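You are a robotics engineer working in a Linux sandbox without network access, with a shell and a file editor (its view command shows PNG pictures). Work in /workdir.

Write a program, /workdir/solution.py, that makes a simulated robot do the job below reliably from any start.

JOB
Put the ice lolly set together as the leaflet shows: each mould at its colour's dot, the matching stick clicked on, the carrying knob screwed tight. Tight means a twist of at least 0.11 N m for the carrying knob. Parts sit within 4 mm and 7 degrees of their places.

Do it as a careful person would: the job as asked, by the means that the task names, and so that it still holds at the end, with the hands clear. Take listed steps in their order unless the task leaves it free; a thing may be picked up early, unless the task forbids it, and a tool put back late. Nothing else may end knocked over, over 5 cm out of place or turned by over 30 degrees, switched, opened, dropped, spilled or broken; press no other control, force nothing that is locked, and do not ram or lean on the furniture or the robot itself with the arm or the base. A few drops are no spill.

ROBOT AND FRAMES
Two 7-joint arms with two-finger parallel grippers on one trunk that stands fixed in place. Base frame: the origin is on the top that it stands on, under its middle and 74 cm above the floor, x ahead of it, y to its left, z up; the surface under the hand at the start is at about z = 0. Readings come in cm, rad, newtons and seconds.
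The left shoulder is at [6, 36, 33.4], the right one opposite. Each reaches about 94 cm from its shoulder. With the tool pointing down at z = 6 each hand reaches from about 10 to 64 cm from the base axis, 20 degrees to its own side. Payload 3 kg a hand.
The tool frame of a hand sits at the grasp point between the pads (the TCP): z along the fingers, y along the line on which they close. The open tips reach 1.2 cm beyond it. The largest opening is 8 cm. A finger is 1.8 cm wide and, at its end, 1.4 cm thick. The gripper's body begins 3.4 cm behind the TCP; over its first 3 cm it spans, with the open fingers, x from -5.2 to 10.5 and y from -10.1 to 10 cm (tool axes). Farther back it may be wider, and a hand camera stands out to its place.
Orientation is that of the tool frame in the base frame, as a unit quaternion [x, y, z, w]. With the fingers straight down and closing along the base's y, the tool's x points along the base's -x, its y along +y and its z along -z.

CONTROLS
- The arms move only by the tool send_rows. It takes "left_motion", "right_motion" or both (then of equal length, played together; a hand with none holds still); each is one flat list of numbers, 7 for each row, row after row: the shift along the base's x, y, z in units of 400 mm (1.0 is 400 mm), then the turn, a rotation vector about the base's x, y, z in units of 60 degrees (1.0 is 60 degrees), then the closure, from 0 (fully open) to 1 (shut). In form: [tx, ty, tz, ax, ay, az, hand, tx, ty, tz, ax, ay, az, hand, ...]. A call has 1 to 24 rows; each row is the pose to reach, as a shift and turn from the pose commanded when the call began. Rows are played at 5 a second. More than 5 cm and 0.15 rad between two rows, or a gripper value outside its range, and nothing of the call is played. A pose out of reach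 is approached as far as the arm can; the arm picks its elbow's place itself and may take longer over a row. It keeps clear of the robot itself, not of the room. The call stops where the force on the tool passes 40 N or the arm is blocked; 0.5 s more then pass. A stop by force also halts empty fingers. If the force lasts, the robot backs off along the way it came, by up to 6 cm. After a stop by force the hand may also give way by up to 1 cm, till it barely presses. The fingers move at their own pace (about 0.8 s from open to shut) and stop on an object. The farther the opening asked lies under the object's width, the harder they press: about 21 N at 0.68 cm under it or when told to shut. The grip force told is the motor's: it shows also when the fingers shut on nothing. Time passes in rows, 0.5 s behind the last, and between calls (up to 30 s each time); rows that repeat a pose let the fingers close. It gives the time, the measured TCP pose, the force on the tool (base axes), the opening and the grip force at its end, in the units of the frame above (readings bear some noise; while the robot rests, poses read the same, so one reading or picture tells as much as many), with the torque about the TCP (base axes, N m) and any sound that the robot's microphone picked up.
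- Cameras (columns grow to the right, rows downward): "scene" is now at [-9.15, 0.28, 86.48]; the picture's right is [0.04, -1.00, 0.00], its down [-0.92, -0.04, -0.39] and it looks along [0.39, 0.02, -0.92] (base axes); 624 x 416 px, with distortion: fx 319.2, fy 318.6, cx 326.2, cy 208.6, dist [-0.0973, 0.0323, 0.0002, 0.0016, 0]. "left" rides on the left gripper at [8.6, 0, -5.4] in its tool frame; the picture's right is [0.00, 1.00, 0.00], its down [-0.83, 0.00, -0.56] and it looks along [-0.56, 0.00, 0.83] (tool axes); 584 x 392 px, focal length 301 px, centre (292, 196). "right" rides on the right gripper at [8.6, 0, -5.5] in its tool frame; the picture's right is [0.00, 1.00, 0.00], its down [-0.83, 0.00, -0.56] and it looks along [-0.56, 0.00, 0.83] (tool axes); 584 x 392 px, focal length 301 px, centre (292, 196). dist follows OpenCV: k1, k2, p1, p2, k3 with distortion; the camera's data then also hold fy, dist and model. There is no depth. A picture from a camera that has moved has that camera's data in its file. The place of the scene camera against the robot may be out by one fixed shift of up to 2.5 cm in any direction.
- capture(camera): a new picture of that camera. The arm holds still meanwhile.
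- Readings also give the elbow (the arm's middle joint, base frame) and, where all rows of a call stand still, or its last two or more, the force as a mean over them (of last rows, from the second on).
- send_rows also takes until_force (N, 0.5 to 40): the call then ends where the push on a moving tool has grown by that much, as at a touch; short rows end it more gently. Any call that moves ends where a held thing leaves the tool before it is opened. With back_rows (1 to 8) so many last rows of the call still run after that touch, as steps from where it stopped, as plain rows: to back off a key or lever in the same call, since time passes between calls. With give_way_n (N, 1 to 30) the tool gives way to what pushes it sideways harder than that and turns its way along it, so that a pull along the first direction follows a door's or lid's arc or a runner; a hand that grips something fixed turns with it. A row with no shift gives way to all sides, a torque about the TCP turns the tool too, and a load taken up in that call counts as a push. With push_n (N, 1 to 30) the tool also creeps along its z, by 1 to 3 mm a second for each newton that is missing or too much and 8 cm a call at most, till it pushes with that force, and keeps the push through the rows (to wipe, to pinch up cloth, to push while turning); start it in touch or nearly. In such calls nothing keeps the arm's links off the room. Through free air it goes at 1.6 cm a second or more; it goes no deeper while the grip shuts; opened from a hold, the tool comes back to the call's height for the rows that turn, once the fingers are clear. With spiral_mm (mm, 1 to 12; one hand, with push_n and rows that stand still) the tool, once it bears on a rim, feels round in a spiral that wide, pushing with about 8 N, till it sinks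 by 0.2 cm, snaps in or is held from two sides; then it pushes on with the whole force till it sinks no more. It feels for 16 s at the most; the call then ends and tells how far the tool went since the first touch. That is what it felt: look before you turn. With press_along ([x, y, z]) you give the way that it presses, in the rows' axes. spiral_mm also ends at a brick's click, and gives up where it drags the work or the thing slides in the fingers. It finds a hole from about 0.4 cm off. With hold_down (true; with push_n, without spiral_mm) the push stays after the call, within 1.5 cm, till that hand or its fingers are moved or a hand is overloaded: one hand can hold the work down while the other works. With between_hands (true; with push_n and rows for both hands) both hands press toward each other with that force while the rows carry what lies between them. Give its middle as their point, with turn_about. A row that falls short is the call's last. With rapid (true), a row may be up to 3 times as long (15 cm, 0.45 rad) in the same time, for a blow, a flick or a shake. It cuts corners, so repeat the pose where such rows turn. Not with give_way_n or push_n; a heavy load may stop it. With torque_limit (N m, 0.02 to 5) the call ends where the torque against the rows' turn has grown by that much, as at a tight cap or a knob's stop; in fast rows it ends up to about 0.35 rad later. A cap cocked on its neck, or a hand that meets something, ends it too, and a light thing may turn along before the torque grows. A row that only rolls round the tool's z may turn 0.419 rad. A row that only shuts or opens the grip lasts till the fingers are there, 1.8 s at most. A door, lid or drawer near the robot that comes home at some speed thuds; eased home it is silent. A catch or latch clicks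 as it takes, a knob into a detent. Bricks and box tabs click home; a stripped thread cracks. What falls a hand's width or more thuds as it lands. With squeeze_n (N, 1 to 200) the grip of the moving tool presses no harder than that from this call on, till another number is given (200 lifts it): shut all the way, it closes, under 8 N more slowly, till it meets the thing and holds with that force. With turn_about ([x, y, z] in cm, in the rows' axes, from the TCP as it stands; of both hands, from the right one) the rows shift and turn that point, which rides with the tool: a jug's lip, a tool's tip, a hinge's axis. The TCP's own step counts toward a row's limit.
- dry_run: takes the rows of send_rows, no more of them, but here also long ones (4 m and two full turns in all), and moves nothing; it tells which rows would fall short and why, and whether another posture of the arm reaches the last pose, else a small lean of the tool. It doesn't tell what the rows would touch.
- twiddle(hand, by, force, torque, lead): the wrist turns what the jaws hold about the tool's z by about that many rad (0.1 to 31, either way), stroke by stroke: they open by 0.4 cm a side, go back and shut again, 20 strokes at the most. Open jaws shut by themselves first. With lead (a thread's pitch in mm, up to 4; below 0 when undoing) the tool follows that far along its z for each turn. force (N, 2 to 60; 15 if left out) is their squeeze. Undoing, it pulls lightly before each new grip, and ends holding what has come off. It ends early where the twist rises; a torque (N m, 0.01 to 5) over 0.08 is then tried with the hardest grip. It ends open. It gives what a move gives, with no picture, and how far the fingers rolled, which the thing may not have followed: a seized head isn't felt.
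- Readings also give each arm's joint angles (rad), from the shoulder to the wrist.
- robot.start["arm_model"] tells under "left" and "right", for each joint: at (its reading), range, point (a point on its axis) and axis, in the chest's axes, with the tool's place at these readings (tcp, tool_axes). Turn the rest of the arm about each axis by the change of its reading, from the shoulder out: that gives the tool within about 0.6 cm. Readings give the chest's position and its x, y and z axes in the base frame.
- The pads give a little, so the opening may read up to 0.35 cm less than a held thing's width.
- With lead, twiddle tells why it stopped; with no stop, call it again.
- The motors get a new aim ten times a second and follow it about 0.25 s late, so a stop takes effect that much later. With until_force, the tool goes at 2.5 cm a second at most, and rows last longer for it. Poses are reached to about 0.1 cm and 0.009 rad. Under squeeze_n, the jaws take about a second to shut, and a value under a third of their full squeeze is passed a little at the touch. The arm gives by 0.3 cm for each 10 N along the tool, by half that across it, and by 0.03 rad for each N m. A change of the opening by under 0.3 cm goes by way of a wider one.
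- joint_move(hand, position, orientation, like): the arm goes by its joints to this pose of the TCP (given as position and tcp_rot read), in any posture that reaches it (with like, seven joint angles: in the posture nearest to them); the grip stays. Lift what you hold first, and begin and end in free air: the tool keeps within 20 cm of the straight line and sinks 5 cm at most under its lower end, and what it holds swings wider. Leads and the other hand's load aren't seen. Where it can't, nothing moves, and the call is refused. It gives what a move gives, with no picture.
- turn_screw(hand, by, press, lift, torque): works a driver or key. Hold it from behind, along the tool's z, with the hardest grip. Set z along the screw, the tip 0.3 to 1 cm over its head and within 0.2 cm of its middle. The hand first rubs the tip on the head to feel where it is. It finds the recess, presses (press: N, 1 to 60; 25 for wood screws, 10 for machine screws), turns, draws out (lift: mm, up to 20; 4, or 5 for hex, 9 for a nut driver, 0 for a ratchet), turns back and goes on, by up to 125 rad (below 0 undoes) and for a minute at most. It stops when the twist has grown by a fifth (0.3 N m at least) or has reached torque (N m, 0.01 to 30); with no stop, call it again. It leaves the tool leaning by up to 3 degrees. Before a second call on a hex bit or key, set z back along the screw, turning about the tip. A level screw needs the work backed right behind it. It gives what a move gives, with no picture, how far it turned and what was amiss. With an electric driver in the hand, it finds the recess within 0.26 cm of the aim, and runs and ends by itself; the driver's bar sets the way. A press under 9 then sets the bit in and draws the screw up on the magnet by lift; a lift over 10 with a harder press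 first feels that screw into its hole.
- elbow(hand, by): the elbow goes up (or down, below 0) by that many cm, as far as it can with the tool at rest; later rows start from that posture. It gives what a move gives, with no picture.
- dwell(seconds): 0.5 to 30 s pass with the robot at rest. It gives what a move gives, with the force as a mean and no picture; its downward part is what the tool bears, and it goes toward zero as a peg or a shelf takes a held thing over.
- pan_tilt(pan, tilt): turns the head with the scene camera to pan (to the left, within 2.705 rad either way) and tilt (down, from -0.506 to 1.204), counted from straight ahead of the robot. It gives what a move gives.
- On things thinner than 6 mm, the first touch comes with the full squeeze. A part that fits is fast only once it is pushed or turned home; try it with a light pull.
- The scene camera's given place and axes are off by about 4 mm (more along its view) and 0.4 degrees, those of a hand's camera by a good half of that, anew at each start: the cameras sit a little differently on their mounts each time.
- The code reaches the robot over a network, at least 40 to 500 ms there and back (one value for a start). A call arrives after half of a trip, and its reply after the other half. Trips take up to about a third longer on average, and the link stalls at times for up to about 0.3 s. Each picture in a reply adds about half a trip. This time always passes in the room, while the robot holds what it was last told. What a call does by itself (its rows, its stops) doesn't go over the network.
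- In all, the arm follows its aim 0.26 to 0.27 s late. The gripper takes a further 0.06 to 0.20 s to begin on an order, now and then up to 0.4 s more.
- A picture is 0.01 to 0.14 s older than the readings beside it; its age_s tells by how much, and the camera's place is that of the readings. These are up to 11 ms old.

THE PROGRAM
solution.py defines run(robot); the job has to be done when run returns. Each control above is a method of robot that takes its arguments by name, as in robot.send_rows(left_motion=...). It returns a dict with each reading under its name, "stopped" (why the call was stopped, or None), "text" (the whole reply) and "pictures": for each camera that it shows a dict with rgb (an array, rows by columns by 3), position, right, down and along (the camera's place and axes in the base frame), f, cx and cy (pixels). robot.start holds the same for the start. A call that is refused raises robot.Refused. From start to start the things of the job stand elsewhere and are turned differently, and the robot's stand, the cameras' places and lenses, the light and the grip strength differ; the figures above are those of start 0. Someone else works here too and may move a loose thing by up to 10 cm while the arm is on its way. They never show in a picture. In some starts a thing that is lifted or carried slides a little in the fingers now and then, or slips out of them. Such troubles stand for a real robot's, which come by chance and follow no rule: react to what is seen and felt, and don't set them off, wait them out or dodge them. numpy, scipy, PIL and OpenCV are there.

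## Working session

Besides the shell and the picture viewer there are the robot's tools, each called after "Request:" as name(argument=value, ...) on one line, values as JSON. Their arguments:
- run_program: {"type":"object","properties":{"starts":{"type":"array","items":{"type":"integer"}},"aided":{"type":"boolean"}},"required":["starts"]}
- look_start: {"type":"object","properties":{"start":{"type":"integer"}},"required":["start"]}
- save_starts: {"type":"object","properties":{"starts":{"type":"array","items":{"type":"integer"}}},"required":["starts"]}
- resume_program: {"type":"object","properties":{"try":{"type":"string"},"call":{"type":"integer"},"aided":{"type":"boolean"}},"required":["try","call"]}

Start 0 reads:
time: 0.0
left_position: [45.77, 29.35, 31.5]
left_tcp_rot: [-0.001, 1.0, 0.0, 0.0]
left_wrist_force: [-0.1, -0.3, -0.2]
left_wrist_torque: [0.0, 0.01, -0.01]
left_opening: 7.98
left_gripper_force: 0.0
left_joint angles: [0.082, -0.422, 0.079, 2.552, 0.038, 1.012, 0.136]
left_elbow: [0.61, 35.61, 65.78]
right_position: [58.62, -16.01, 28.26]
right_tcp_rot: [0.0, 1.0, 0.0, 0.0]
right_wrist_force: [0.5, 0.1, -0.4]
right_wrist_torque: [0.01, -0.04, 0.01]
right_opening: 8.01
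right_gripper_force: 0.1
right_joint angles: [0.288, 0.096, 0.077, 2.082, -0.009, 0.965, 0.368]
right_elbow: [16.47, -32.35, 64.12]
chest position: [-0.0, 0.0, 33.41]
chest axes: [[1.0, 0.0004, 0.0], [-0.0004, 1.0, 0.0], [0.0, 0.0, 1.0]]
head pan, tilt: [0.042, 1.169]
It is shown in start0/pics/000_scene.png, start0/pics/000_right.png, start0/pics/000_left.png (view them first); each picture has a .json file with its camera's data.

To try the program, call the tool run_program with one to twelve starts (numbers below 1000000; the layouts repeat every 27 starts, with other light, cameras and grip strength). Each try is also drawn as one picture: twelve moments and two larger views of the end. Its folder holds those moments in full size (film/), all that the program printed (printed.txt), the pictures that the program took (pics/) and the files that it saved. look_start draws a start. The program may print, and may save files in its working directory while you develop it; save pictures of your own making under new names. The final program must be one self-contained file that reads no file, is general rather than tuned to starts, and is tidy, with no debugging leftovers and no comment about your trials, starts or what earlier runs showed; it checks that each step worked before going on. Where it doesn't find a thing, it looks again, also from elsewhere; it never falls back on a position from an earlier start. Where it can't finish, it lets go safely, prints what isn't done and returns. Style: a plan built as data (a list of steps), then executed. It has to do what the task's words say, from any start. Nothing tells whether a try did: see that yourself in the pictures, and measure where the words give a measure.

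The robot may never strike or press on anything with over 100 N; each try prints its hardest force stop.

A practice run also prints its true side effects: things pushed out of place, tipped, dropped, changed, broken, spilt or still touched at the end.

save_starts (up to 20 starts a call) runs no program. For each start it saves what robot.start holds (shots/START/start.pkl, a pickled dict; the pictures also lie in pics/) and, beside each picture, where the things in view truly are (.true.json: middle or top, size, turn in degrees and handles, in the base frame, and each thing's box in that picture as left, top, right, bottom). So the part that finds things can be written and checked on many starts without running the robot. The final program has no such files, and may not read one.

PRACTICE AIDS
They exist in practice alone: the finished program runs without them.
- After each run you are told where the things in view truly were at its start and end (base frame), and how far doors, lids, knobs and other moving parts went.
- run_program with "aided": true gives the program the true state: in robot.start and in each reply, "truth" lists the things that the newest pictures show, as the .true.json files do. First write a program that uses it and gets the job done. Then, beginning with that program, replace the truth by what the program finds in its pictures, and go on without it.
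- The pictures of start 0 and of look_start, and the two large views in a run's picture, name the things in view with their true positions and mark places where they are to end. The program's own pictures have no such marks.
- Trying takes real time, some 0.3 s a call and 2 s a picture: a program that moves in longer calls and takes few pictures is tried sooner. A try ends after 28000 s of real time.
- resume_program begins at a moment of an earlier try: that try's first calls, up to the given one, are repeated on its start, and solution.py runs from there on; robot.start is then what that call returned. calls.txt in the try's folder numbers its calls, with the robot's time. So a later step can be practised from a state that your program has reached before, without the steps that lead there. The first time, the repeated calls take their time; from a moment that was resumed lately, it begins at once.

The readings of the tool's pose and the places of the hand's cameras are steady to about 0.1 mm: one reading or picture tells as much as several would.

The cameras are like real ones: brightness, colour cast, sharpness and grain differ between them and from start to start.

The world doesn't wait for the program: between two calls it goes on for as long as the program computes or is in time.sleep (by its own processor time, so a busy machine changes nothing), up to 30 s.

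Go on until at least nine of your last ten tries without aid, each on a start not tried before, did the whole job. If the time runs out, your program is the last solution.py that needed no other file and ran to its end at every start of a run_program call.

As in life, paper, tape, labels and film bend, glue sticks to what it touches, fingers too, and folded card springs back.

```bash
cd /workdir; ls -laR . | head -50; cat start0/pics/*.json; nproc; free -g; python3 -c "import numpy, scipy, cv2, PIL; print(numpy.__version__, scipy.__version__, cv2.__version__, PIL.__version__)"; python3 --version
```

```text
.:
total 16
drwxr-xr-x  4 agent agent 4096 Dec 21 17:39 .
drwxr-xr-x 22 root  root  4096 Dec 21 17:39 ..
drwxr-xr-x  2 agent agent 4096 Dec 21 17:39 pics
drwxr-xr-x  3 agent agent 4096 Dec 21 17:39 start0

./pics:
total 8
drwxr-xr-x 2 agent agent 4096 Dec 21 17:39 .
drwxr-xr-x 4 agent agent 4096 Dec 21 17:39 ..

./start0:
total 12
drwxr-xr-x 3 agent agent 4096 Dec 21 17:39 .
drwxr-xr-x 4 agent agent 4096 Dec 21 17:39 ..
drwxr-xr-x 2 agent agent 4096 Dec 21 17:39 pics

./start0/pics:
total 900
drwxr-xr-x 2 agent agent   4096 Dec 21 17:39 .
drwxr-xr-x 3 agent agent   4096 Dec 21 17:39 ..
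-rw-r--r-- 1 agent agent    191 Jan  1  1970 000_left.json
-rw-r--r-- 1 agent agent 291360 Jan  1  1970 000_left.png
-rw-r--r-- 1 agent agent    192 Jan  1  1970 000_right.json
-rw-r--r-- 1 agent agent 263756 Jan  1  1970 000_right.png
-rw-r--r-- 1 agent agent    271 Jan  1  1970 000_scene.json
-rw-r--r-- 1 agent agent 338824 Jan  1  1970 000_scene.png
{"position": [37.2, 29.43, 37.05], "right": [-0.0025, 1.0, 0.0009], "down": [0.8264, 0.0015, 0.5631], "along": [0.5631, 0.0021, -0.8264], "f": 301.3, "cx": 292.0, "cy": 196.0, "age_s": 0.126}{"position": [50.01, -15.98, 33.7], "right": [-0.0023, 1.0, 0.0008], "down": [0.8263, 0.0014, 0.5631], "along": [0.5631, 0.0019, -0.8263], "f": 301.3, "cx": 292.0, "cy": 196.0, "age_s": 0.117}{"position": [-9.15, 0.28, 86.48], "right": [0.0415, -0.9991, 0.0], "down": [-0.9195, -0.0382, -0.3913], "along": [0.391, 0.0162, -0.9203], "f": 319.2, "cx": 326.2, "cy": 208.6, "fy": 318.6, "dist": [-0.0973, 0.0323, 0.0002, 0.0016, 0], "model": "radial", "age_s": 0.108}2
               total        used        free      shared  buff/cache   available
Mem:               3           0           3           0           0           3
Swap:              0           0           0
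2.3.5 1.16.1 4.12.0 12.3.0
Python 3.13.15
```

View /workdir/start0/pics/000_scene.png

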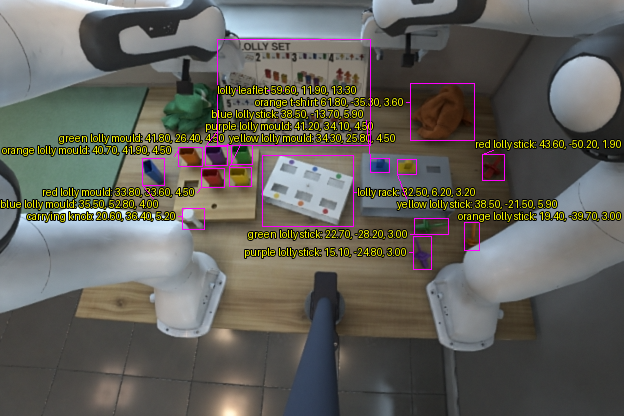

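View /workdir/start0/pics/000_right.png

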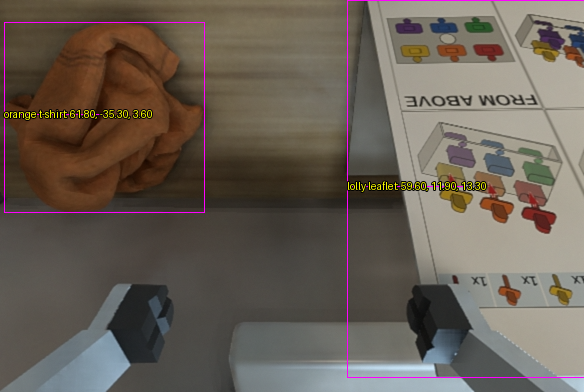

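View /workdir/start0/pics/000_left.png

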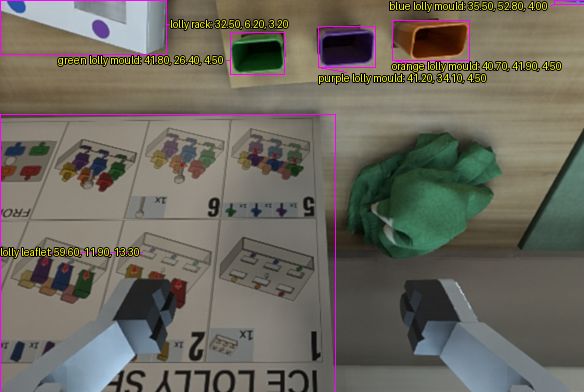

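Request:
save_starts(starts=[0,1,2,3,4,5,6,7,8,9,10,11,12,13,14,15,16,17,18,19])

```text
shots/0: start.pkl, pics/000_scene.true.json, pics/000_right.true.json, pics/000_left.true.json
shots/1: start.pkl, pics/000_scene.true.json, pics/000_right.true.json, pics/000_left.true.json
shots/2: start.pkl, pics/000_scene.true.json, pics/000_right.true.json, pics/000_left.true.json
shots/3: start.pkl, pics/000_scene.true.json, pics/000_right.true.json, pics/000_left.true.json
shots/4: start.pkl, pics/000_scene.true.json, pics/000_right.true.json, pics/000_left.true.json
shots/5: start.pkl, pics/000_scene.true.json, pics/000_right.true.json, pics/000_left.true.json
shots/6: start.pkl, pics/000_scene.true.json, pics/000_right.true.json, pics/000_left.true.json
shots/7: start.pkl, pics/000_scene.true.json, pics/000_right.true.json, pics/000_left.true.json
shots/8: start.pkl, pics/000_scene.true.json, pics/000_right.true.json, pics/000_left.true.json
shots/9: start.pkl, pics/000_scene.true.json, pics/000_right.true.json, pics/000_left.true.json
shots/10: start.pkl, pics/000_scene.true.json, pics/000_right.true.json, pics/000_left.true.json
shots/11: start.pkl, pics/000_scene.true.json, pics/000_right.true.json, pics/000_left.true.json
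shots/12: start.pkl, pics/000_scene.true.json, pics/000_right.true.json, pics/000_left.true.json
shots/13: start.pkl, pics/000_scene.true.json, pics/000_right.true.json, pics/000_left.true.json
shots/14: start.pkl, pics/000_scene.true.json, pics/000_right.true.json, pics/000_left.true.json
shots/15: start.pkl, pics/000_scene.true.json, pics/000_right.true.json, pics/000_left.true.json
shots/16: start.pkl, pics/000_scene.true.json, pics/000_right.true.json, pics/000_left.true.json
shots/17: start.pkl, pics/000_scene.true.json, pics/000_right.true.json, pics/000_left.true.json
shots/18: start.pkl, pics/000_scene.true.json, pics/000_right.true.json, pics/000_left.true.json
shots/19: start.pkl, pics/000_scene.true.json, pics/000_right.true.json, pics/000_left.true.json
```

Request:
save_starts(starts=[20,21,22,23,24,25,26])

```text
shots/20: start.pkl, pics/000_scene.true.json, pics/000_right.true.json, pics/000_left.true.json
shots/21: start.pkl, pics/000_scene.true.json, pics/000_right.true.json, pics/000_left.true.json
shots/22: start.pkl, pics/000_scene.true.json, pics/000_right.true.json, pics/000_left.true.json
shots/23: start.pkl, pics/000_scene.true.json, pics/000_right.true.json, pics/000_left.true.json
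shots/24: start.pkl, pics/000_scene.true.json, pics/000_right.true.json, pics/000_left.true.json
shots/25: start.pkl, pics/000_scene.true.json, pics/000_right.true.json, pics/000_left.true.json
shots/26: start.pkl, pics/000_scene.true.json, pics/000_right.true.json, pics/000_left.true.json
```

```bash
cd /workdir; ls shots/0 shots/0/pics; cat shots/0/pics/000_scene.true.json; echo; python3 -c "
import pickle
d=pickle.load(open('shots/0/start.pkl','rb'))
for k,v in d.items():
    if k=='pictures':
        for c,p in v.items(): print(c,{a:(b if a!='rgb' else b.shape) for a,b in p.items()})
    else: print(k,v)
"
```

```text
shots/0:
pics
start.pkl

shots/0/pics:
000_left.json
000_left.png
000_left.true.json
000_right.json
000_right.png
000_right.true.json
000_scene.json
000_scene.png
000_scene.true.json
{"time_s": 0.0, "things": [{"name": "lolly rack", "centre": [32.5, 6.2, 3.2], "size": [22.6, 13.6, 6.3], "yaw": 73.0, "tilt": 0, "foot_top_z": [0.0, 6.3], "box": [262, 155, 353, 226]}, {"name": "red lolly mould", "centre": [33.8, 33.6, 4.5], "size": [4.6, 2.6, 8.0], "yaw": -86.0, "tilt": 0, "foot_top_z": [0.5, 8.5], "box": [201, 168, 224, 187]}, {"name": "orange lolly mould", "centre": [40.7, 41.9, 4.5], "size": [4.6, 2.6, 8.0], "yaw": -86.0, "tilt": 0, "foot_top_z": [0.5, 8.5], "box": [178, 147, 202, 166]}, {"name": "yellow lolly mould", "centre": [34.3, 25.8, 4.5], "size": [4.6, 2.6, 8.0], "yaw": -86.0, "tilt": 0, "foot_top_z": [0.5, 8.5], "box": [229, 167, 251, 186]}, {"name": "green lolly mould", "centre": [41.8, 26.4, 4.5], "size": [4.6, 2.6, 8.0], "yaw": -86.0, "tilt": 0, "foot_top_z": [0.5, 8.5], "box": [231, 145, 252, 164]}, {"name": "blue lolly mould", "centre": [35.5, 52.8, 4.0], "size": [4.6, 2.6, 8.0], "yaw": 26.0, "tilt": 0, "foot_top_z": [0.0, 8.0], "box": [142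, 158, 164, 185]}, {"name": "purple lolly mould", "centre": [41.2, 34.1, 4.5], "size": [4.6, 2.6, 8.0], "yaw": -86.0, "tilt": 0, "foot_top_z": [0.5, 8.5], "box": [205, 146, 227, 165]}, {"name": "red lolly stick", "centre": [43.6, -50.2, 1.9], "size": [5.4, 3.2, 9.4], "yaw": -127.0, "tilt": 106, "foot_top_z": [-1.0, 4.8], "box": [482, 154, 504, 180]}, {"name": "orange lolly stick", "centre": [19.4, -39.7, 3.0], "size": [5.4, 3.2, 9.4], "yaw": 179.0, "tilt": 119, "foot_top_z": [-1.7, 7.6], "box": [464, 222, 479, 250]}, {"name": "yellow lolly stick", "centre": [38.5, -21.5, 5.9], "size": [5.4, 3.2, 9.4], "yaw": -90.0, "tilt": 0, "foot_top_z": [1.2, 10.6], "box": [397, 159, 416, 174]}, {"name": "green lolly stick", "centre": [22.7, -28.2, 3.0], "size": [5.4, 3.2, 9.4], "yaw": 89.0, "tilt": 119, "foot_top_z": [-1.7, 7.6], "box": [414, 218, 448, 234]}, {"name": "blue lolly stick", "centre": [38.5, -13.7, 5.9], "size": [5.4, 3.2, 9.4], "yaw": -90.0, "tilt": 0, "foot_top_z": [1.2, 10.6], "box": [370, 158, 389, 172]}, {"name": "purple lolly stick", "centre": [15.1, -24.8, 3.0], "size": [5.4, 3.2, 9.4], "yaw": 28.0, "tilt": 120, "foot_top_z": [-1.7, 7.7], "box": [413, 236, 431, 269]}, {"name": "carrying knob", "centre": [20.6, 36.4, 5.2], "size": [3.2, 3.2, 10.3], "yaw": -113.0, "tilt": 0, "foot_top_z": [0.0, 10.3], "box": [182, 208, 204, 229]}, {"name": "orange t-shirt", "centre": [61.8, -35.3, 3.6], "corners": [[52.7, -30.3, 2.0], [60.6, -46.4, 1.2], [70.3, -40.0, 1.1], [61.9, -25.9, 1.3]], "top_z": 12.6, "box": [410, 83, 474, 140]}, {"name": "lolly leaflet", "centre": [59.6, 11.9, 13.3], "size": [42.0, 19.3, 26.5], "yaw": -89.0, "tilt": 0, "foot_top_z": [0.0, 26.5], "box": [217, 39, 370, 145]}]}
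stopped None
text time: 0.0
left_position: [45.77, 29.35, 31.5]
left_tcp_rot: [-0.001, 1.0, 0.0, 0.0]
left_wrist_force: [-0.1, -0.3, -0.2]
left_wrist_torque: [0.0, 0.01, -0.01]
left_opening: 7.98
left_gripper_force: 0.0
left_joint angles: [0.082, -0.422, 0.079, 2.552, 0.038, 1.012, 0.136]
left_elbow: [0.61, 35.61, 65.78]
right_position: [58.62, -16.01, 28.26]
right_tcp_rot: [0.0, 1.0, 0.0, 0.0]
right_wrist_force: [0.5, 0.1, -0.4]
right_wrist_torque: [0.01, -0.04, 0.01]
right_opening: 8.01
right_gripper_force: 0.1
right_joint angles: [0.288, 0.096, 0.077, 2.082, -0.009, 0.965, 0.368]
right_elbow: [16.47, -32.35, 64.12]
chest position: [-0.0, 0.0, 33.41]
chest axes: [[1.0, 0.0004, 0.0], [-0.0004, 1.0, 0.0], [0.0, 0.0, 1.0]]
head pan, tilt: [0.042, 1.169]
time 0.0
left_position [45.77, 29.35, 31.5]
left_tcp_rot [-0.001, 1.0, 0.0, 0.0]
left_wrist_force [-0.1, -0.3, -0.2]
left_wrist_torque [0.0, 0.01, -0.01]
left_opening 7.98
left_gripper_force 0.0
left_joint angles [0.082, -0.422, 0.079, 2.552, 0.038, 1.012, 0.136]
left_elbow [0.61, 35.61, 65.78]
right_position [58.62, -16.01, 28.26]
right_tcp_rot [0.0, 1.0, 0.0, 0.0]
right_wrist_force [0.5, 0.1, -0.4]
right_wrist_torque [0.01, -0.04, 0.01]
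right_opening 8.01
right_gripper_force 0.1
right_joint angles [0.288, 0.096, 0.077, 2.082, -0.009, 0.965, 0.368]
right_elbow [16.47, -32.35, 64.12]
chest position [-0.0, 0.0, 33.41]
chest axes [[1.0, 0.0004, 0.0], [-0.0004, 1.0, 0.0], [0.0, 0.0, 1.0]]
head pan, tilt [0.042, 1.169]
scene {'position': array([-9.15,  0.28, 86.48]), 'right': array([ 0.0415, -0.9991,  0.    ]), 'down': array([-0.9195, -0.0382, -0.3913]), 'along': array([ 0.391 ,  0.0162, -0.9203]), 'f': 319.2, 'cx': 326.2, 'cy': 208.6, 'fy': 318.6, 'dist': array([-0.0973,  0.0323,  0.0002,  0.0016,  0.    ]), 'model': 'radial', 'age_s': 0.108, 'rgb': (416, 624, 3)}
right {'position': array([ 50.01, -15.98,  33.7 ]), 'right': array([-2.3e-03,  1.0e+00,  8.0e-04]), 'down': array([0.8263, 0.0014, 0.5631]), 'along': array([ 0.5631,  0.0019, -0.8263]), 'f': 301.3, 'cx': 292.0, 'cy': 196.0, 'age_s': 0.117, 'rgb': (392, 584, 3)}
left {'position': array([37.2 , 29.43, 37.05]), 'right': array([-2.5e-03,  1.0e+00,  9.0e-04]), 'down': array([0.8264, 0.0015, 0.5631]), 'along': array([ 0.5631,  0.0021, -0.8264]), 'f': 301.3, 'cx': 292.0, 'cy': 196.0, 'age_s': 0.126, 'rgb': (392, 584, 3)}
arm_model {'left': {'at': [0.0829, -0.4222, 0.07941, 2.55115, 0.03822, 1.01159, 0.13544], 'range': [[-2.86234, 2.86234], [-1.72788, 1.72788], [-2.86234, 2.86234], [0.10472, 3.03687], [-2.86234, 2.86234], [-0.57596, 3.12414], [-3.64774, 2.07694]], 'point': [[6.0, 36.0, 0.0], [6.0, 36.0, 0.0], [-6.9, 37.07, 28.83], [0.52, 35.8, 32.2], [37.07, 30.52, 18.82], [37.07, 30.52, 18.82], [45.79, 29.33, 8.12]], 'axis': [[0.0, 0.0, -1.0], [0.0828, 0.9966, 0.0], [0.4083, -0.0339, -0.9122], [0.1546, 0.9875, 0.0325], [-0.84, 0.114, 0.5304], [0.1346, 0.9909, 0.0], [0.0, 0.0, 1.0]], 'slides': [False, False, False, False, False, False, False], 'tcp': [45.79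, 29.33, -1.88], 'tool_axes': [[-1.0, -0.0005, 0.0], [-0.0005, 1.0, 0.0], [0.0, 0.0, -1.0]]}, 'right': {'at': [0.28728, 0.09529, 0.07697, 2.08218, -0.0089, 0.96447, 0.36844], 'range': [[-2.86234, 2.86234], [-1.72788, 1.72788], [-2.86234, 2.86234], [0.10472, 3.03687], [-2.86234, 2.86234], [-0.57596, 3.12414], [-3.64774, 2.07694]], 'point': [[6.0, -36.0, 0.0], [6.0, -36.0, 0.0], [8.88, -35.15, 31.46], [16.56, -32.22, 30.68], [50.4, -19.21, 15.58], [50.4, -19.21, 15.58], [58.61, -16.04, 4.88]], 'axis': [[0.0, 0.0, 1.0], [-0.2834, 0.959, 0.0], [0.0912, 0.027, 0.9955], [-0.3559, 0.9345, 0.0073], [0.7665, 0.2963, -0.5698], [-0.3606, 0.9327, 0.0], [0.0, 0.0, -1.0]], 'slides': [False, False, False, False, False, False, False], 'tcp': [58.61, -16.04, -5.12], 'tool_axes': [[-1.0, -0.0005, 0.0], [-0.0005, 1.0, 0.0], [0.0, 0.0, -1.0]]}}
```

```bash
cd /workdir; mkdir -p tools view; cat > tools/montage.py <<'E'
import sys, cv2, numpy as np
def montage(files, out, cols=3, scale=1.0, crop=None):
    ims=[]
    for f in files:
        im=cv2.imread(f)
        if crop: im=im[crop[1]:crop[3],crop[0]:crop[2]]
        im=cv2.resize(im,None,fx=scale,fy=scale,interpolation=cv2.INTER_CUBIC)
        cv2.putText(im,f[-32:],(3,12),0,0.4,(0,255,255),1)
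        ims.append(im)
    h=max(i.shape[0] for i in ims); w=max(i.shape[1] for i in ims)
    rows=(len(ims)+cols-1)//cols
    M=np.zeros((rows*h,cols*w,3),np.uint8)
    for k,i in enumerate(ims):
        M[k//cols*h:k//cols*h+i.shape[0],k%cols*w:k%cols*w+i.shape[1]]=i
    cv2.imwrite(out,M)
if __name__=='__main__':
    montage(sys.argv[4:],sys.argv[1],int(sys.argv[2]),float(sys.argv[3]))
E
python3 -c "
import sys; sys.path.insert(0,'tools')
from montage import montage
for k in range(3):
    montage([f'shots/{i}/pics/000_scene.png' for i in range(9*k,9*k+9)],f'view/m{k}.png',3,1.3,(70,20,570,340))
"
python3 - <<'E'
import json
for i in range(27):
    t=json.load(open(f'/workdir/shots/{i}/pics/000_scene.true.json'))['things']
    print('---',i, [ (x['name'],x['centre'],x.get('yaw')) for x in t if 'lolly' not in x['name'] and 'knob' not in x['name']])
    print('   ', '; '.join(f"{x['name'].replace('lolly ','').replace('carrying ','')} {x['centre']} y{x['yaw']:.0f} t{x['tilt']}" for x in t if 'lolly' in x['name'] or 'knob' in x['name']))
E
```

```text
--- 0 [('orange t-shirt', [61.8, -35.3, 3.6], None)]
    rack [32.5, 6.2, 3.2] y73 t0; red mould [33.8, 33.6, 4.5] y-86 t0; orange mould [40.7, 41.9, 4.5] y-86 t0; yellow mould [34.3, 25.8, 4.5] y-86 t0; green mould [41.8, 26.4, 4.5] y-86 t0; blue mould [35.5, 52.8, 4.0] y26 t0; purple mould [41.2, 34.1, 4.5] y-86 t0; red stick [43.6, -50.2, 1.9] y-127 t106; orange stick [19.4, -39.7, 3.0] y179 t119; yellow stick [38.5, -21.5, 5.9] y-90 t0; green stick [22.7, -28.2, 3.0] y89 t119; blue stick [38.5, -13.7, 5.9] y-90 t0; purple stick [15.1, -24.8, 3.0] y28 t120; knob [20.6, 36.4, 5.2] y-113 t0; leaflet [59.6, 11.9, 13.3] y-89 t0
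--- 1 [('orange t-shirt', [61.8, -40.3, 3.6], None)]
    rack [18.6, 1.8, 3.2] y45 t0; red mould [34.8, 29.6, 4.5] y-89 t0; orange mould [42.1, 37.6, 4.5] y-89 t0; yellow mould [35.0, 21.8, 4.5] y-89 t0; green mould [42.5, 22.0, 4.5] y-89 t0; blue mould [34.6, 37.4, 4.5] y-89 t0; purple mould [42.3, 29.8, 4.5] y-89 t0; red stick [53.6, -31.6, 3.0] y31 t119; orange stick [17.8, -43.9, 3.0] y180 t120; yellow stick [63.6, -29.5, 3.0] y174 t119; green stick [30.5, -18.7, 5.9] y-90 t0; blue stick [38.5, -18.7, 5.9] y-90 t0; purple stick [30.5, -26.5, 5.9] y-90 t0; knob [20.5, 25.3, 5.2] y97 t0; leaflet [60.8, 0.3, 13.3] y-89 t0
--- 2 [('drying stand', [30.1, -22.2, 3.4], -93.0)]
    rack [20.4, 8.0, 3.2] y13 t0; red mould [29.5, 33.5, 4.5] y-90 t0; orange mould [37.0, 41.3, 4.5] y-90 t0; yellow mould [29.5, 25.7, 4.5] y-90 t0; green mould [37.2, 18.5, 4.0] y49 t0; blue mould [29.5, 41.3, 4.5] y-90 t0; purple mould [37.0, 33.5, 4.5] y-90 t0; red stick [33.7, -30.2, 5.9] y-93 t0; orange stick [26.9, -35.6, 5.7] y-2 t11; yellow stick [34.1, -22.4, 5.9] y-93 t0; green stick [26.5, -14.2, 5.9] y-93 t0; blue stick [34.5, -14.6, 5.9] y-93 t0; purple stick [10.9, -21.8, 1.9] y165 t106; knob [21.4, 31.7, 3.4] y-137 t83; leaflet [53.4, -0.7, 13.3] y-89 t0
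--- 3 [('mould block', [34.5, 28.5, 1.1], -90.0)]
    rack [32.6, 0.4, 3.2] y-177 t0; red mould [34.5, 28.5, 4.5] y-90 t0; orange mould [42.0, 36.3, 4.5] y-90 t0; yellow mould [34.5, 20.7, 4.5] y-90 t0; green mould [43.8, 12.6, 4.0] y-138 t0; blue mould [34.5, 36.3, 4.5] y-90 t0; purple mould [42.0, 28.5, 4.5] y-90 t0; red stick [38.6, -42.1, 1.9] y-35 t106; orange stick [21.0, -24.9, 1.9] y72 t106; yellow stick [36.0, -23.4, 5.9] y-84 t0; green stick [20.4, -20.2, 1.9] y84 t106; blue stick [35.2, -15.7, 5.9] y-84 t0; purple stick [28.0, -24.3, 5.9] y-84 t0; knob [20.9, 19.9, 5.2] y-60 t0; leaflet [61.0, 5.7, 13.3] y-89 t0
--- 4 [('green t-shirt', [61.1, 46.7, 3.2], None)]
    rack [28.1, 6.5, 3.2] y-103 t0; red mould [34.5, 33.5, 4.5] y-90 t0; orange mould [42.0, 41.3, 4.5] y-90 t0; yellow mould [34.5, 25.7, 4.5] y-90 t0; green mould [42.0, 25.7, 4.5] y-90 t0; blue mould [51.4, 39.6, 4.0] y161 t0; purple mould [42.0, 33.5, 4.5] y-90 t0; red stick [38.2, -32.3, 5.9] y-88 t0; orange stick [30.2, -32.6, 5.9] y-88 t0; yellow stick [37.9, -24.5, 5.9] y-88 t0; green stick [17.9, -10.1, 1.9] y77 t106; blue stick [41.5, -0.3, 3.0] y158 t119; purple stick [30.0, -24.8, 5.9] y-88 t0; knob [20.6, 36.4, 5.2] y4 t0; leaflet [58.4, 10.8, 13.3] y-88 t0
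--- 5 [('green t-shirt', [61.2, 41.7, 3.2], None), ('drying stand', [32.9, -28.6, 3.4], -105.0)]
    rack [30.3, 0.4, 3.2] y-70 t0; red mould [34.4, 27.7, 4.5] y-86 t0; orange mould [41.3, 36.0, 4.5] y-86 t0; yellow mould [34.9, 19.9, 4.5] y-86 t0; green mould [42.4, 20.4, 4.5] y-86 t0; blue mould [33.8, 35.5, 4.5] y-86 t0; purple mould [41.9, 28.2, 4.5] y-86 t0; red stick [43.6, -40.7, 3.0] y32 t119; yellow stick [44.3, -35.4, 1.9] y-61 t106; green stick [31.0, -20.0, 5.9] y-105 t0; blue stick [38.7, -22.0, 5.9] y-105 t0; purple stick [29.0, -27.6, 5.9] y-105 t0; knob [21.8, 20.8, 5.2] y-99 t0; leaflet [61.3, -5.4, 13.3] y-91 t0
--- 6 [('drying stand', [32.5, -37.1, 3.4], -94.0)]
    rack [28.4, -10.2, 3.2] y169 t0; red mould [34.5, 18.5, 4.5] y-90 t0; orange mould [47.7, 38.5, 4.0] y-128 t0; yellow mould [34.5, 10.7, 4.5] y-90 t0; green mould [42.0, 10.7, 4.5] y-90 t0; blue mould [33.9, 32.3, 4.0] y-162 t0; purple mould [42.0, 18.5, 4.5] y-90 t0; red stick [45.5, -41.3, 1.3] y-86 t76; orange stick [28.0, -44.6, 5.9] y-94 t0; yellow stick [43.1, -39.7, 2.6] y-44 t106; green stick [29.1, -29.0, 5.9] y-94 t0; blue stick [37.1, -29.6, 5.9] y-94 t0; purple stick [28.6, -36.8, 5.9] y-94 t0; knob [19.0, 23.4, 5.2] y56 t0; leaflet [58.5, -7.3, 13.3] y-91 t0
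--- 7 [('green t-shirt', [61.1, 46.7, 3.2], None), ('mould block', [34.5, 33.5, 1.1], -90.0), ('orange t-shirt', [61.8, -35.3, 3.6], None)]
    rack [28.5, 6.1, 3.2] y-10 t0; red mould [34.5, 33.5, 4.5] y-90 t0; orange mould [53.1, 38.2, 4.0] y111 t0; yellow mould [34.5, 25.7, 4.5] y-90 t0; green mould [42.0, 25.7, 4.5] y-90 t0; blue mould [34.5, 41.3, 4.5] y-90 t0; purple mould [42.0, 33.5, 4.5] y-90 t0; red stick [53.1, -20.3, 1.9] y-130 t106; orange stick [21.9, -27.9, 3.0] y134 t120; yellow stick [42.1, -19.1, 5.9] y-83 t0; green stick [33.2, -12.3, 5.9] y-83 t0; blue stick [41.1, -11.3, 5.9] y-83 t0; purple stick [34.1, -20.1, 5.9] y-83 t0
--- 8 [('drying stand', [34.5, -31.5, 3.4], -90.0), ('orange t-shirt', [61.8, -45.3, 3.6], None)]
    rack [30.2, -4.4, 3.2] y-86 t0; red mould [34.5, 23.5, 4.5] y-90 t0; orange mould [33.4, 43.5, 4.0] y26 t0; yellow mould [34.5, 15.7, 4.5] y-90 t0; green mould [42.0, 15.7, 4.5] y-90 t0; blue mould [34.5, 31.3, 4.5] y-90 t0; purple mould [42.0, 23.5, 4.5] y-90 t0; orange stick [23.0, -46.7, 1.9] y-24 t106; yellow stick [38.5, -31.5, 5.9] y-90 t0; green stick [30.5, -23.7, 5.9] y-90 t0; blue stick [42.9, -12.9, 1.9] y-63 t106; purple stick [30.5, -31.5, 5.9] y-90 t0; knob [19.7, 28.9, 5.2] y-100 t0; leaflet [61.0, -7.8, 13.3] y-87 t0
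--- 9 [('orange t-shirt', [61.8, -40.3, 3.6], None)]
    rack [22.7, 2.0, 3.2] y-70 t0; red mould [31.5, 30.2, 4.5] y-99 t0; orange mould [40.1, 36.8, 4.5] y-99 t0; yellow mould [30.4, 22.5, 4.5] y-99 t0; green mould [37.9, 6.6, 4.0] y-42 t0; blue mould [32.7, 38.0, 4.5] y-99 t0; purple mould [39.0, 29.1, 4.5] y-99 t0; red stick [39.8, -52.4, 1.9] y-80 t106; orange stick [33.5, -56.2, 1.9] y15 t106; yellow stick [38.5, -26.5, 5.9] y-90 t0; green stick [7.9, -24.1, 3.0] y8 t119; blue stick [38.5, -18.7, 5.9] y-90 t0; purple stick [30.5, -26.5, 5.9] y-90 t0; knob [19.5, 37.1, 5.2] y173 t0; leaflet [60.0, -5.5, 13.3] y-96 t0
--- 10 [('green t-shirt', [61.1, 41.7, 3.2], None), ('orange t-shirt', [61.8, -40.3, 3.6], None)]
    rack [22.3, -0.6, 3.2] y70 t0; red mould [34.5, 28.5, 4.5] y-90 t0; orange mould [42.0, 36.3, 4.5] y-90 t0; yellow mould [34.5, 20.7, 4.5] y-90 t0; green mould [42.0, 20.7, 4.5] y-90 t0; blue mould [34.5, 36.3, 4.5] y-90 t0; purple mould [42.0, 28.5, 4.5] y-90 t0; red stick [41.6, -35.7, 5.9] y-70 t0; orange stick [34.0, -38.4, 5.9] y-70 t0; yellow stick [46.2, -22.7, 3.0] y-149 t120; green stick [28.8, -23.7, 5.9] y-70 t0; blue stick [27.8, -13.3, 3.0] y-137 t120; purple stick [31.4, -31.1, 5.9] y-70 t0; knob [20.4, 22.1, 5.2] y14 t0
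--- 11 [('drying stand', [39.1, -24.8, 3.4], -87.0)]
    rack [17.1, 0.5, 3.2] y-98 t0; red mould [34.7, 27.2, 4.5] y-86 t0; orange mould [41.6, 35.5, 4.5] y-86 t0; yellow mould [35.2, 19.4, 4.5] y-86 t0; green mould [42.7, 19.9, 4.5] y-86 t0; blue mould [34.1, 35.0, 4.5] y-86 t0; purple mould [42.1, 27.7, 4.5] y-86 t0; red stick [32.5, -44.1, 3.0] y-172 t119; orange stick [28.6, -42.5, 2.2] y-166 t68; yellow stick [49.0, -20.4, 1.9] y69 t106; green stick [24.0, -20.1, 1.9] y-111 t106; blue stick [42.6, -16.8, 5.9] y-87 t0; purple stick [35.1, -25.0, 5.9] y-87 t0; knob [18.3, 26.2, 5.2] y54 t0; leaflet [60.8, 1.4, 13.3] y-91 t0
--- 12 [('orange t-shirt', [61.8, -40.3, 3.6], None)]
    rack [28.4, 3.0, 3.2] y170 t0; red mould [34.5, 28.5, 4.5] y-90 t0; orange mould [36.4, 47.4, 4.0] y122 t0; yellow mould [34.5, 20.7, 4.5] y-90 t0; green mould [42.0, 20.7, 4.5] y-90 t0; blue mould [34.5, 36.3, 4.5] y-90 t0; purple mould [42.0, 28.5, 4.5] y-90 t0; red stick [26.4, -51.5, 1.9] y94 t106; orange stick [30.5, -34.3, 5.9] y-90 t0; yellow stick [38.5, -26.5, 5.9] y-90 t0; green stick [20.5, -24.9, 1.9] y-133 t106; blue stick [38.5, -18.7, 5.9] y-90 t0; purple stick [20.3, -31.7, 1.9] y57 t106; knob [21.9, 24.5, 5.2] y157 t0; leaflet [58.6, -0.5, 13.3] y-91 t0
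--- 13 [('orange t-shirt', [61.8, -40.3, 3.6], None), ('green t-shirt', [61.2, 41.7, 3.2], None)]
    rack [33.0, 3.5, 3.2] y-163 t0; red mould [34.5, 28.5, 4.5] y-90 t0; orange mould [37.2, 43.0, 4.0] y107 t0; yellow mould [34.5, 20.7, 4.5] y-90 t0; green mould [42.0, 20.7, 4.5] y-90 t0; blue mould [34.5, 36.3, 4.5] y-90 t0; purple mould [42.0, 28.5, 4.5] y-90 t0; red stick [32.9, -53.9, 1.9] y-171 t106; orange stick [19.8, -33.6, 2.2] y-32 t68; yellow stick [39.3, -21.7, 5.9] y-92 t0; green stick [20.2, -21.1, 3.0] y80 t120; blue stick [39.6, -13.9, 5.9] y-92 t0; purple stick [20.9, -26.4, 2.2] y-96 t68; knob [27.0, 28.5, 5.7] y90 t0
--- 14 [('orange t-shirt', [61.8, -50.3, 3.6], None)]
    rack [29.1, -6.6, 3.2] y-155 t0; red mould [34.5, 18.5, 4.5] y-90 t0; orange mould [39.4, 35.8, 4.0] y-36 t0; yellow mould [34.5, 10.7, 4.5] y-90 t0; green mould [42.0, 10.7, 4.5] y-90 t0; blue mould [30.9, 33.0, 4.0] y8 t0; purple mould [42.0, 18.5, 4.5] y-90 t0; red stick [40.4, -41.4, 5.9] y-86 t0; orange stick [41.2, -53.8, 3.0] y-9 t120; yellow stick [39.9, -33.6, 5.9] y-86 t0; green stick [24.0, -23.5, 4.7] y-161 t7; blue stick [39.3, -25.8, 5.9] y-86 t0; purple stick [19.5, -33.4, 1.9] y137 t106; knob [19.1, 26.3, 5.2] y123 t0; leaflet [60.6, -11.8, 13.3] y-90 t0
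--- 15 [('orange t-shirt', [61.8, -40.3, 3.6], None)]
    rack [24.6, 0.4, 3.2] y-47 t0; red mould [32.8, 30.0, 4.5] y-100 t0; orange mould [41.6, 36.3, 4.5] y-100 t0; yellow mould [31.4, 22.4, 4.5] y-100 t0; green mould [43.0, 7.1, 4.0] y26 t0; blue mould [34.3, 37.7, 4.5] y-100 t0; purple mould [40.2, 28.7, 4.5] y-100 t0; red stick [41.9, -38.2, 5.9] y-94 t0; orange stick [33.9, -37.7, 5.9] y-94 t0; yellow stick [42.3, -30.4, 5.9] y-94 t0; green stick [34.8, -22.1, 5.9] y-94 t0; blue stick [48.2, -7.9, 2.9] y5 t99; purple stick [34.3, -29.9, 5.9] y-94 t0; knob [25.5, 31.4, 5.7] y80 t0; leaflet [61.5, 6.9, 13.3] y-89 t0
--- 16 [('orange t-shirt', [56.8, -45.3, 3.6], None), ('green t-shirt', [56.2, 36.7, 3.2], None)]
    rack [25.5, -4.0, 3.2] y-90 t0; red mould [29.5, 23.5, 4.5] y-90 t0; orange mould [37.0, 31.3, 4.5] y-90 t0; yellow mould [29.5, 15.7, 4.5] y-90 t0; green mould [37.8, -3.6, 4.0] y-80 t0; blue mould [29.5, 31.3, 4.5] y-90 t0; purple mould [37.0, 23.5, 4.5] y-90 t0; red stick [34.8, -38.7, 5.9] y-93 t0; yellow stick [35.2, -30.9, 5.9] y-93 t0; green stick [16.7, -22.8, 1.9] y-167 t106; blue stick [35.5, -23.1, 5.9] y-93 t0; purple stick [27.2, -30.5, 5.9] y-93 t0; knob [12.0, 18.6, 5.2] y25 t0; leaflet [55.5, -0.5, 13.3] y-91 t0
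--- 17 [('drying stand', [29.7, -33.9, 3.4], -91.0), ('orange t-shirt', [56.8, -45.3, 3.6], None)]
    rack [26.9, -6.4, 3.2] y-5 t0; red mould [29.5, 23.5, 4.5] y-90 t0; orange mould [40.4, 38.0, 4.0] y-1 t0; yellow mould [29.5, 15.7, 4.5] y-90 t0; green mould [37.0, 15.7, 4.5] y-90 t0; blue mould [29.5, 31.3, 4.5] y-90 t0; purple mould [37.0, 23.5, 4.5] y-90 t0; red stick [38.0, -63.5, 3.8] y100 t135; orange stick [25.5, -61.4, 3.0] y-81 t120; yellow stick [33.7, -33.9, 5.9] y-91 t0; green stick [25.8, -26.0, 5.9] y-91 t0; blue stick [39.5, -36.8, 1.9] y81 t106; purple stick [25.7, -33.8, 5.9] y-91 t0; knob [14.9, 18.9, 5.2] y142 t0
--- 18 [('orange t-shirt', [61.8, -40.3, 3.6], None)]
    rack [32.9, 2.2, 3.2] y-31 t0; red mould [34.5, 28.5, 4.5] y-90 t0; orange mould [28.6, 46.9, 4.0] y-156 t0; yellow mould [34.5, 20.7, 4.5] y-90 t0; green mould [42.0, 20.7, 4.5] y-90 t0; blue mould [34.5, 36.3, 4.5] y-90 t0; purple mould [42.0, 28.5, 4.5] y-90 t0; red stick [45.6, -44.5, 1.9] y-20 t106; orange stick [24.6, -41.2, 3.0] y-119 t119; yellow stick [41.7, -24.7, 5.9] y-95 t0; green stick [16.0, -20.9, 1.9] y-106 t106; blue stick [42.5, -16.9, 5.9] y-95 t0; purple stick [23.7, -25.9, 3.0] y-44 t120; knob [21.8, 33.5, 5.2] y107 t0; leaflet [60.5, -1.5, 13.3] y-92 t0
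--- 19 [('orange t-shirt', [56.8, -40.3, 3.6], None)]
    rack [24.6, -0.7, 3.2] y-167 t0; red mould [23.9, 28.9, 4.5] y-92 t0; orange mould [31.7, 36.4, 4.5] y-92 t0; yellow mould [23.6, 21.1, 4.5] y-92 t0; green mould [38.4, 12.5, 4.0] y-168 t0; blue mould [24.2, 36.7, 4.5] y-92 t0; purple mould [31.4, 28.6, 4.5] y-92 t0; red stick [35.2, -34.9, 5.9] y-92 t0; orange stick [19.2, -34.1, 1.9] y150 t106; yellow stick [35.4, -27.1, 5.9] y-92 t0; green stick [18.5, -22.2, 3.0] y-72 t119; blue stick [35.7, -19.3, 5.9] y-92 t0; purple stick [18.9, -27.9, 1.8] y-169 t70; knob [16.4, 29.2, 5.7] y88 t0; leaflet [54.3, 9.8, 13.3] y-89 t0
--- 20 [('drying stand', [32.1, -25.8, 3.4], -92.0)]
    rack [24.8, 5.0, 3.2] y14 t0; red mould [29.5, 28.5, 4.5] y-90 t0; orange mould [36.6, 42.9, 4.0] y-102 t0; yellow mould [29.5, 20.7, 4.5] y-90 t0; green mould [37.0, 20.7, 4.5] y-90 t0; blue mould [29.5, 36.3, 4.5] y-90 t0; purple mould [37.0, 28.5, 4.5] y-90 t0; red stick [46.1, -39.0, 2.2] y-84 t64; orange stick [27.9, -33.5, 5.9] y-92 t0; yellow stick [42.1, -20.9, 1.9] y129 t106; green stick [28.3, -17.9, 5.9] y-92 t0; blue stick [42.4, 11.0, 1.9] y171 t106; purple stick [28.1, -25.7, 5.9] y-92 t0; knob [14.2, 24.9, 5.2] y107 t0; leaflet [54.8, 3.4, 13.3] y-90 t0
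--- 21 [('drying stand', [34.5, -26.5, 3.4], -90.0), ('orange t-shirt', [61.8, -40.3, 3.6], None)]
    rack [23.4, 0.0, 3.2] y-31 t0; red mould [31.3, 29.2, 4.5] y-88 t0; orange mould [38.6, 37.2, 4.5] y-88 t0; yellow mould [31.5, 21.4, 4.5] y-88 t0; green mould [42.5, 9.5, 4.0] y-178 t0; blue mould [31.1, 37.0, 4.5] y-88 t0; purple mould [38.8, 29.4, 4.5] y-88 t0; red stick [43.7, -40.6, 1.9] y165 t106; orange stick [28.2, -47.4, 1.9] y-93 t106; yellow stick [50.7, -22.8, 3.0] y-120 t120; green stick [30.5, -18.7, 5.9] y-90 t0; blue stick [50.2, -3.5, 3.0] y-93 t119; purple stick [30.5, -26.5, 5.9] y-90 t0; knob [19.1, 22.6, 5.2] y-166 t0
--- 22 [('orange t-shirt', [56.8, -40.3, 3.6], None), ('green t-shirt', [56.1, 41.7, 3.2], None)]
    rack [21.4, -1.1, 3.2] y18 t0; red mould [25.9, 27.0, 4.5] y-95 t0; orange mould [41.9, 41.6, 4.0] y-170 t0; yellow mould [25.3, 19.2, 4.5] y-95 t0; green mould [32.7, 18.6, 4.5] y-95 t0; blue mould [25.8, 48.0, 4.0] y-9 t0; purple mould [33.4, 26.4, 4.5] y-95 t0; red stick [41.9, -53.7, 3.0] y-86 t120; yellow stick [46.7, -30.6, 3.0] y132 t120; green stick [24.8, -18.7, 5.9] y-93 t0; blue stick [32.7, -19.1, 5.9] y-93 t0; purple stick [24.4, -26.5, 5.9] y-93 t0; knob [18.4, 27.6, 5.7] y85 t0; leaflet [56.2, 4.3, 13.3] y-89 t0
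--- 23 [('orange t-shirt', [61.8, -45.3, 3.6], None), ('drying stand', [34.5, -31.5, 3.4], -90.0)]
    rack [24.1, -3.5, 3.2] y-2 t0; red mould [34.5, 23.5, 4.5] y-90 t0; orange mould [32.3, 41.2, 4.0] y69 t0; yellow mould [34.5, 15.7, 4.5] y-90 t0; green mould [42.0, 15.7, 4.5] y-90 t0; blue mould [34.5, 31.3, 4.5] y-90 t0; purple mould [42.0, 23.5, 4.5] y-90 t0; red stick [38.5, -39.3, 5.9] y-90 t0; yellow stick [38.5, -31.5, 5.9] y-90 t0; green stick [24.7, -21.4, 3.0] y-25 t111; blue stick [37.9, -16.1, 4.7] y-114 t0; purple stick [21.6, -34.1, 3.0] y-88 t119; knob [20.0, 19.6, 5.2] y175 t0; leaflet [60.0, -8.8, 13.3] y-92 t0
--- 24 [('orange t-shirt', [61.7, -40.3, 3.5], None)]
    rack [35.0, -5.0, 3.2] y25 t0; red mould [34.0, 28.7, 4.5] y-89 t0; orange mould [31.6, 48.1, 4.0] y-69 t0; yellow mould [34.2, 20.9, 4.5] y-89 t0; green mould [41.7, 21.1, 4.5] y-89 t0; blue mould [33.8, 36.5, 4.5] y-89 t0; purple mould [41.5, 28.9, 4.5] y-89 t0; red stick [51.2, -40.6, 2.5] y-174 t63; orange stick [32.8, -39.8, 5.9] y-82 t0; yellow stick [52.0, -26.4, 1.9] y64 t106; green stick [30.7, -24.4, 5.9] y-82 t0; blue stick [45.5, -23.2, 1.9] y-86 t106; purple stick [31.8, -32.1, 5.9] y-82 t0; knob [21.7, 28.0, 5.2] y-23 t0; leaflet [61.6, 0.4, 13.3] y-91 t0
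--- 25 [('drying stand', [32.9, -35.2, 3.4], -88.0)]
    rack [27.2, -9.1, 3.2] y-93 t0; red mould [34.5, 18.5, 4.5] y-90 t0; orange mould [42.0, 26.3, 4.5] y-90 t0; yellow mould [34.5, 10.7, 4.5] y-90 t0; green mould [39.8, 3.7, 4.0] y6 t0; blue mould [34.5, 26.3, 4.5] y-90 t0; purple mould [42.0, 18.5, 4.5] y-90 t0; red stick [50.6, -51.2, 1.9] y-136 t106; orange stick [29.2, -43.1, 5.9] y-88 t0; yellow stick [48.6, -27.7, 1.9] y34 t106; green stick [28.7, -27.5, 5.9] y-88 t0; blue stick [43.6, -18.0, 3.0] y-41 t120; purple stick [28.9, -35.3, 5.9] y-88 t0; knob [19.6, 19.5, 5.2] y-123 t0; leaflet [61.4, -10.5, 13.3] y-90 t0
--- 26 [('orange t-shirt', [61.8, -40.3, 3.6], None)]
    rack [26.9, -2.0, 3.2] y-13 t0; red mould [29.3, 24.5, 4.5] y-113 t0; orange mould [48.6, 44.0, 4.0] y-95 t0; yellow mould [26.2, 17.3, 4.5] y-113 t0; green mould [33.1, 14.3, 4.5] y-113 t0; blue mould [33.7, 45.0, 4.0] y31 t0; purple mould [36.2, 21.5, 4.5] y-113 t0; red stick [50.4, -30.8, 1.6] y-149 t87; orange stick [30.2, -56.2, 3.0] y-88 t120; yellow stick [44.8, -39.9, 3.0] y85 t119; green stick [28.1, -18.3, 5.9] y-90 t0; blue stick [46.7, -1.8, 3.0] y-94 t119; purple stick [28.1, -26.1, 5.9] y-90 t0; knob [21.2, 36.9, 5.2] y-136 t0; leaflet [60.7, 0.1, 13.3] y-91 t0
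```

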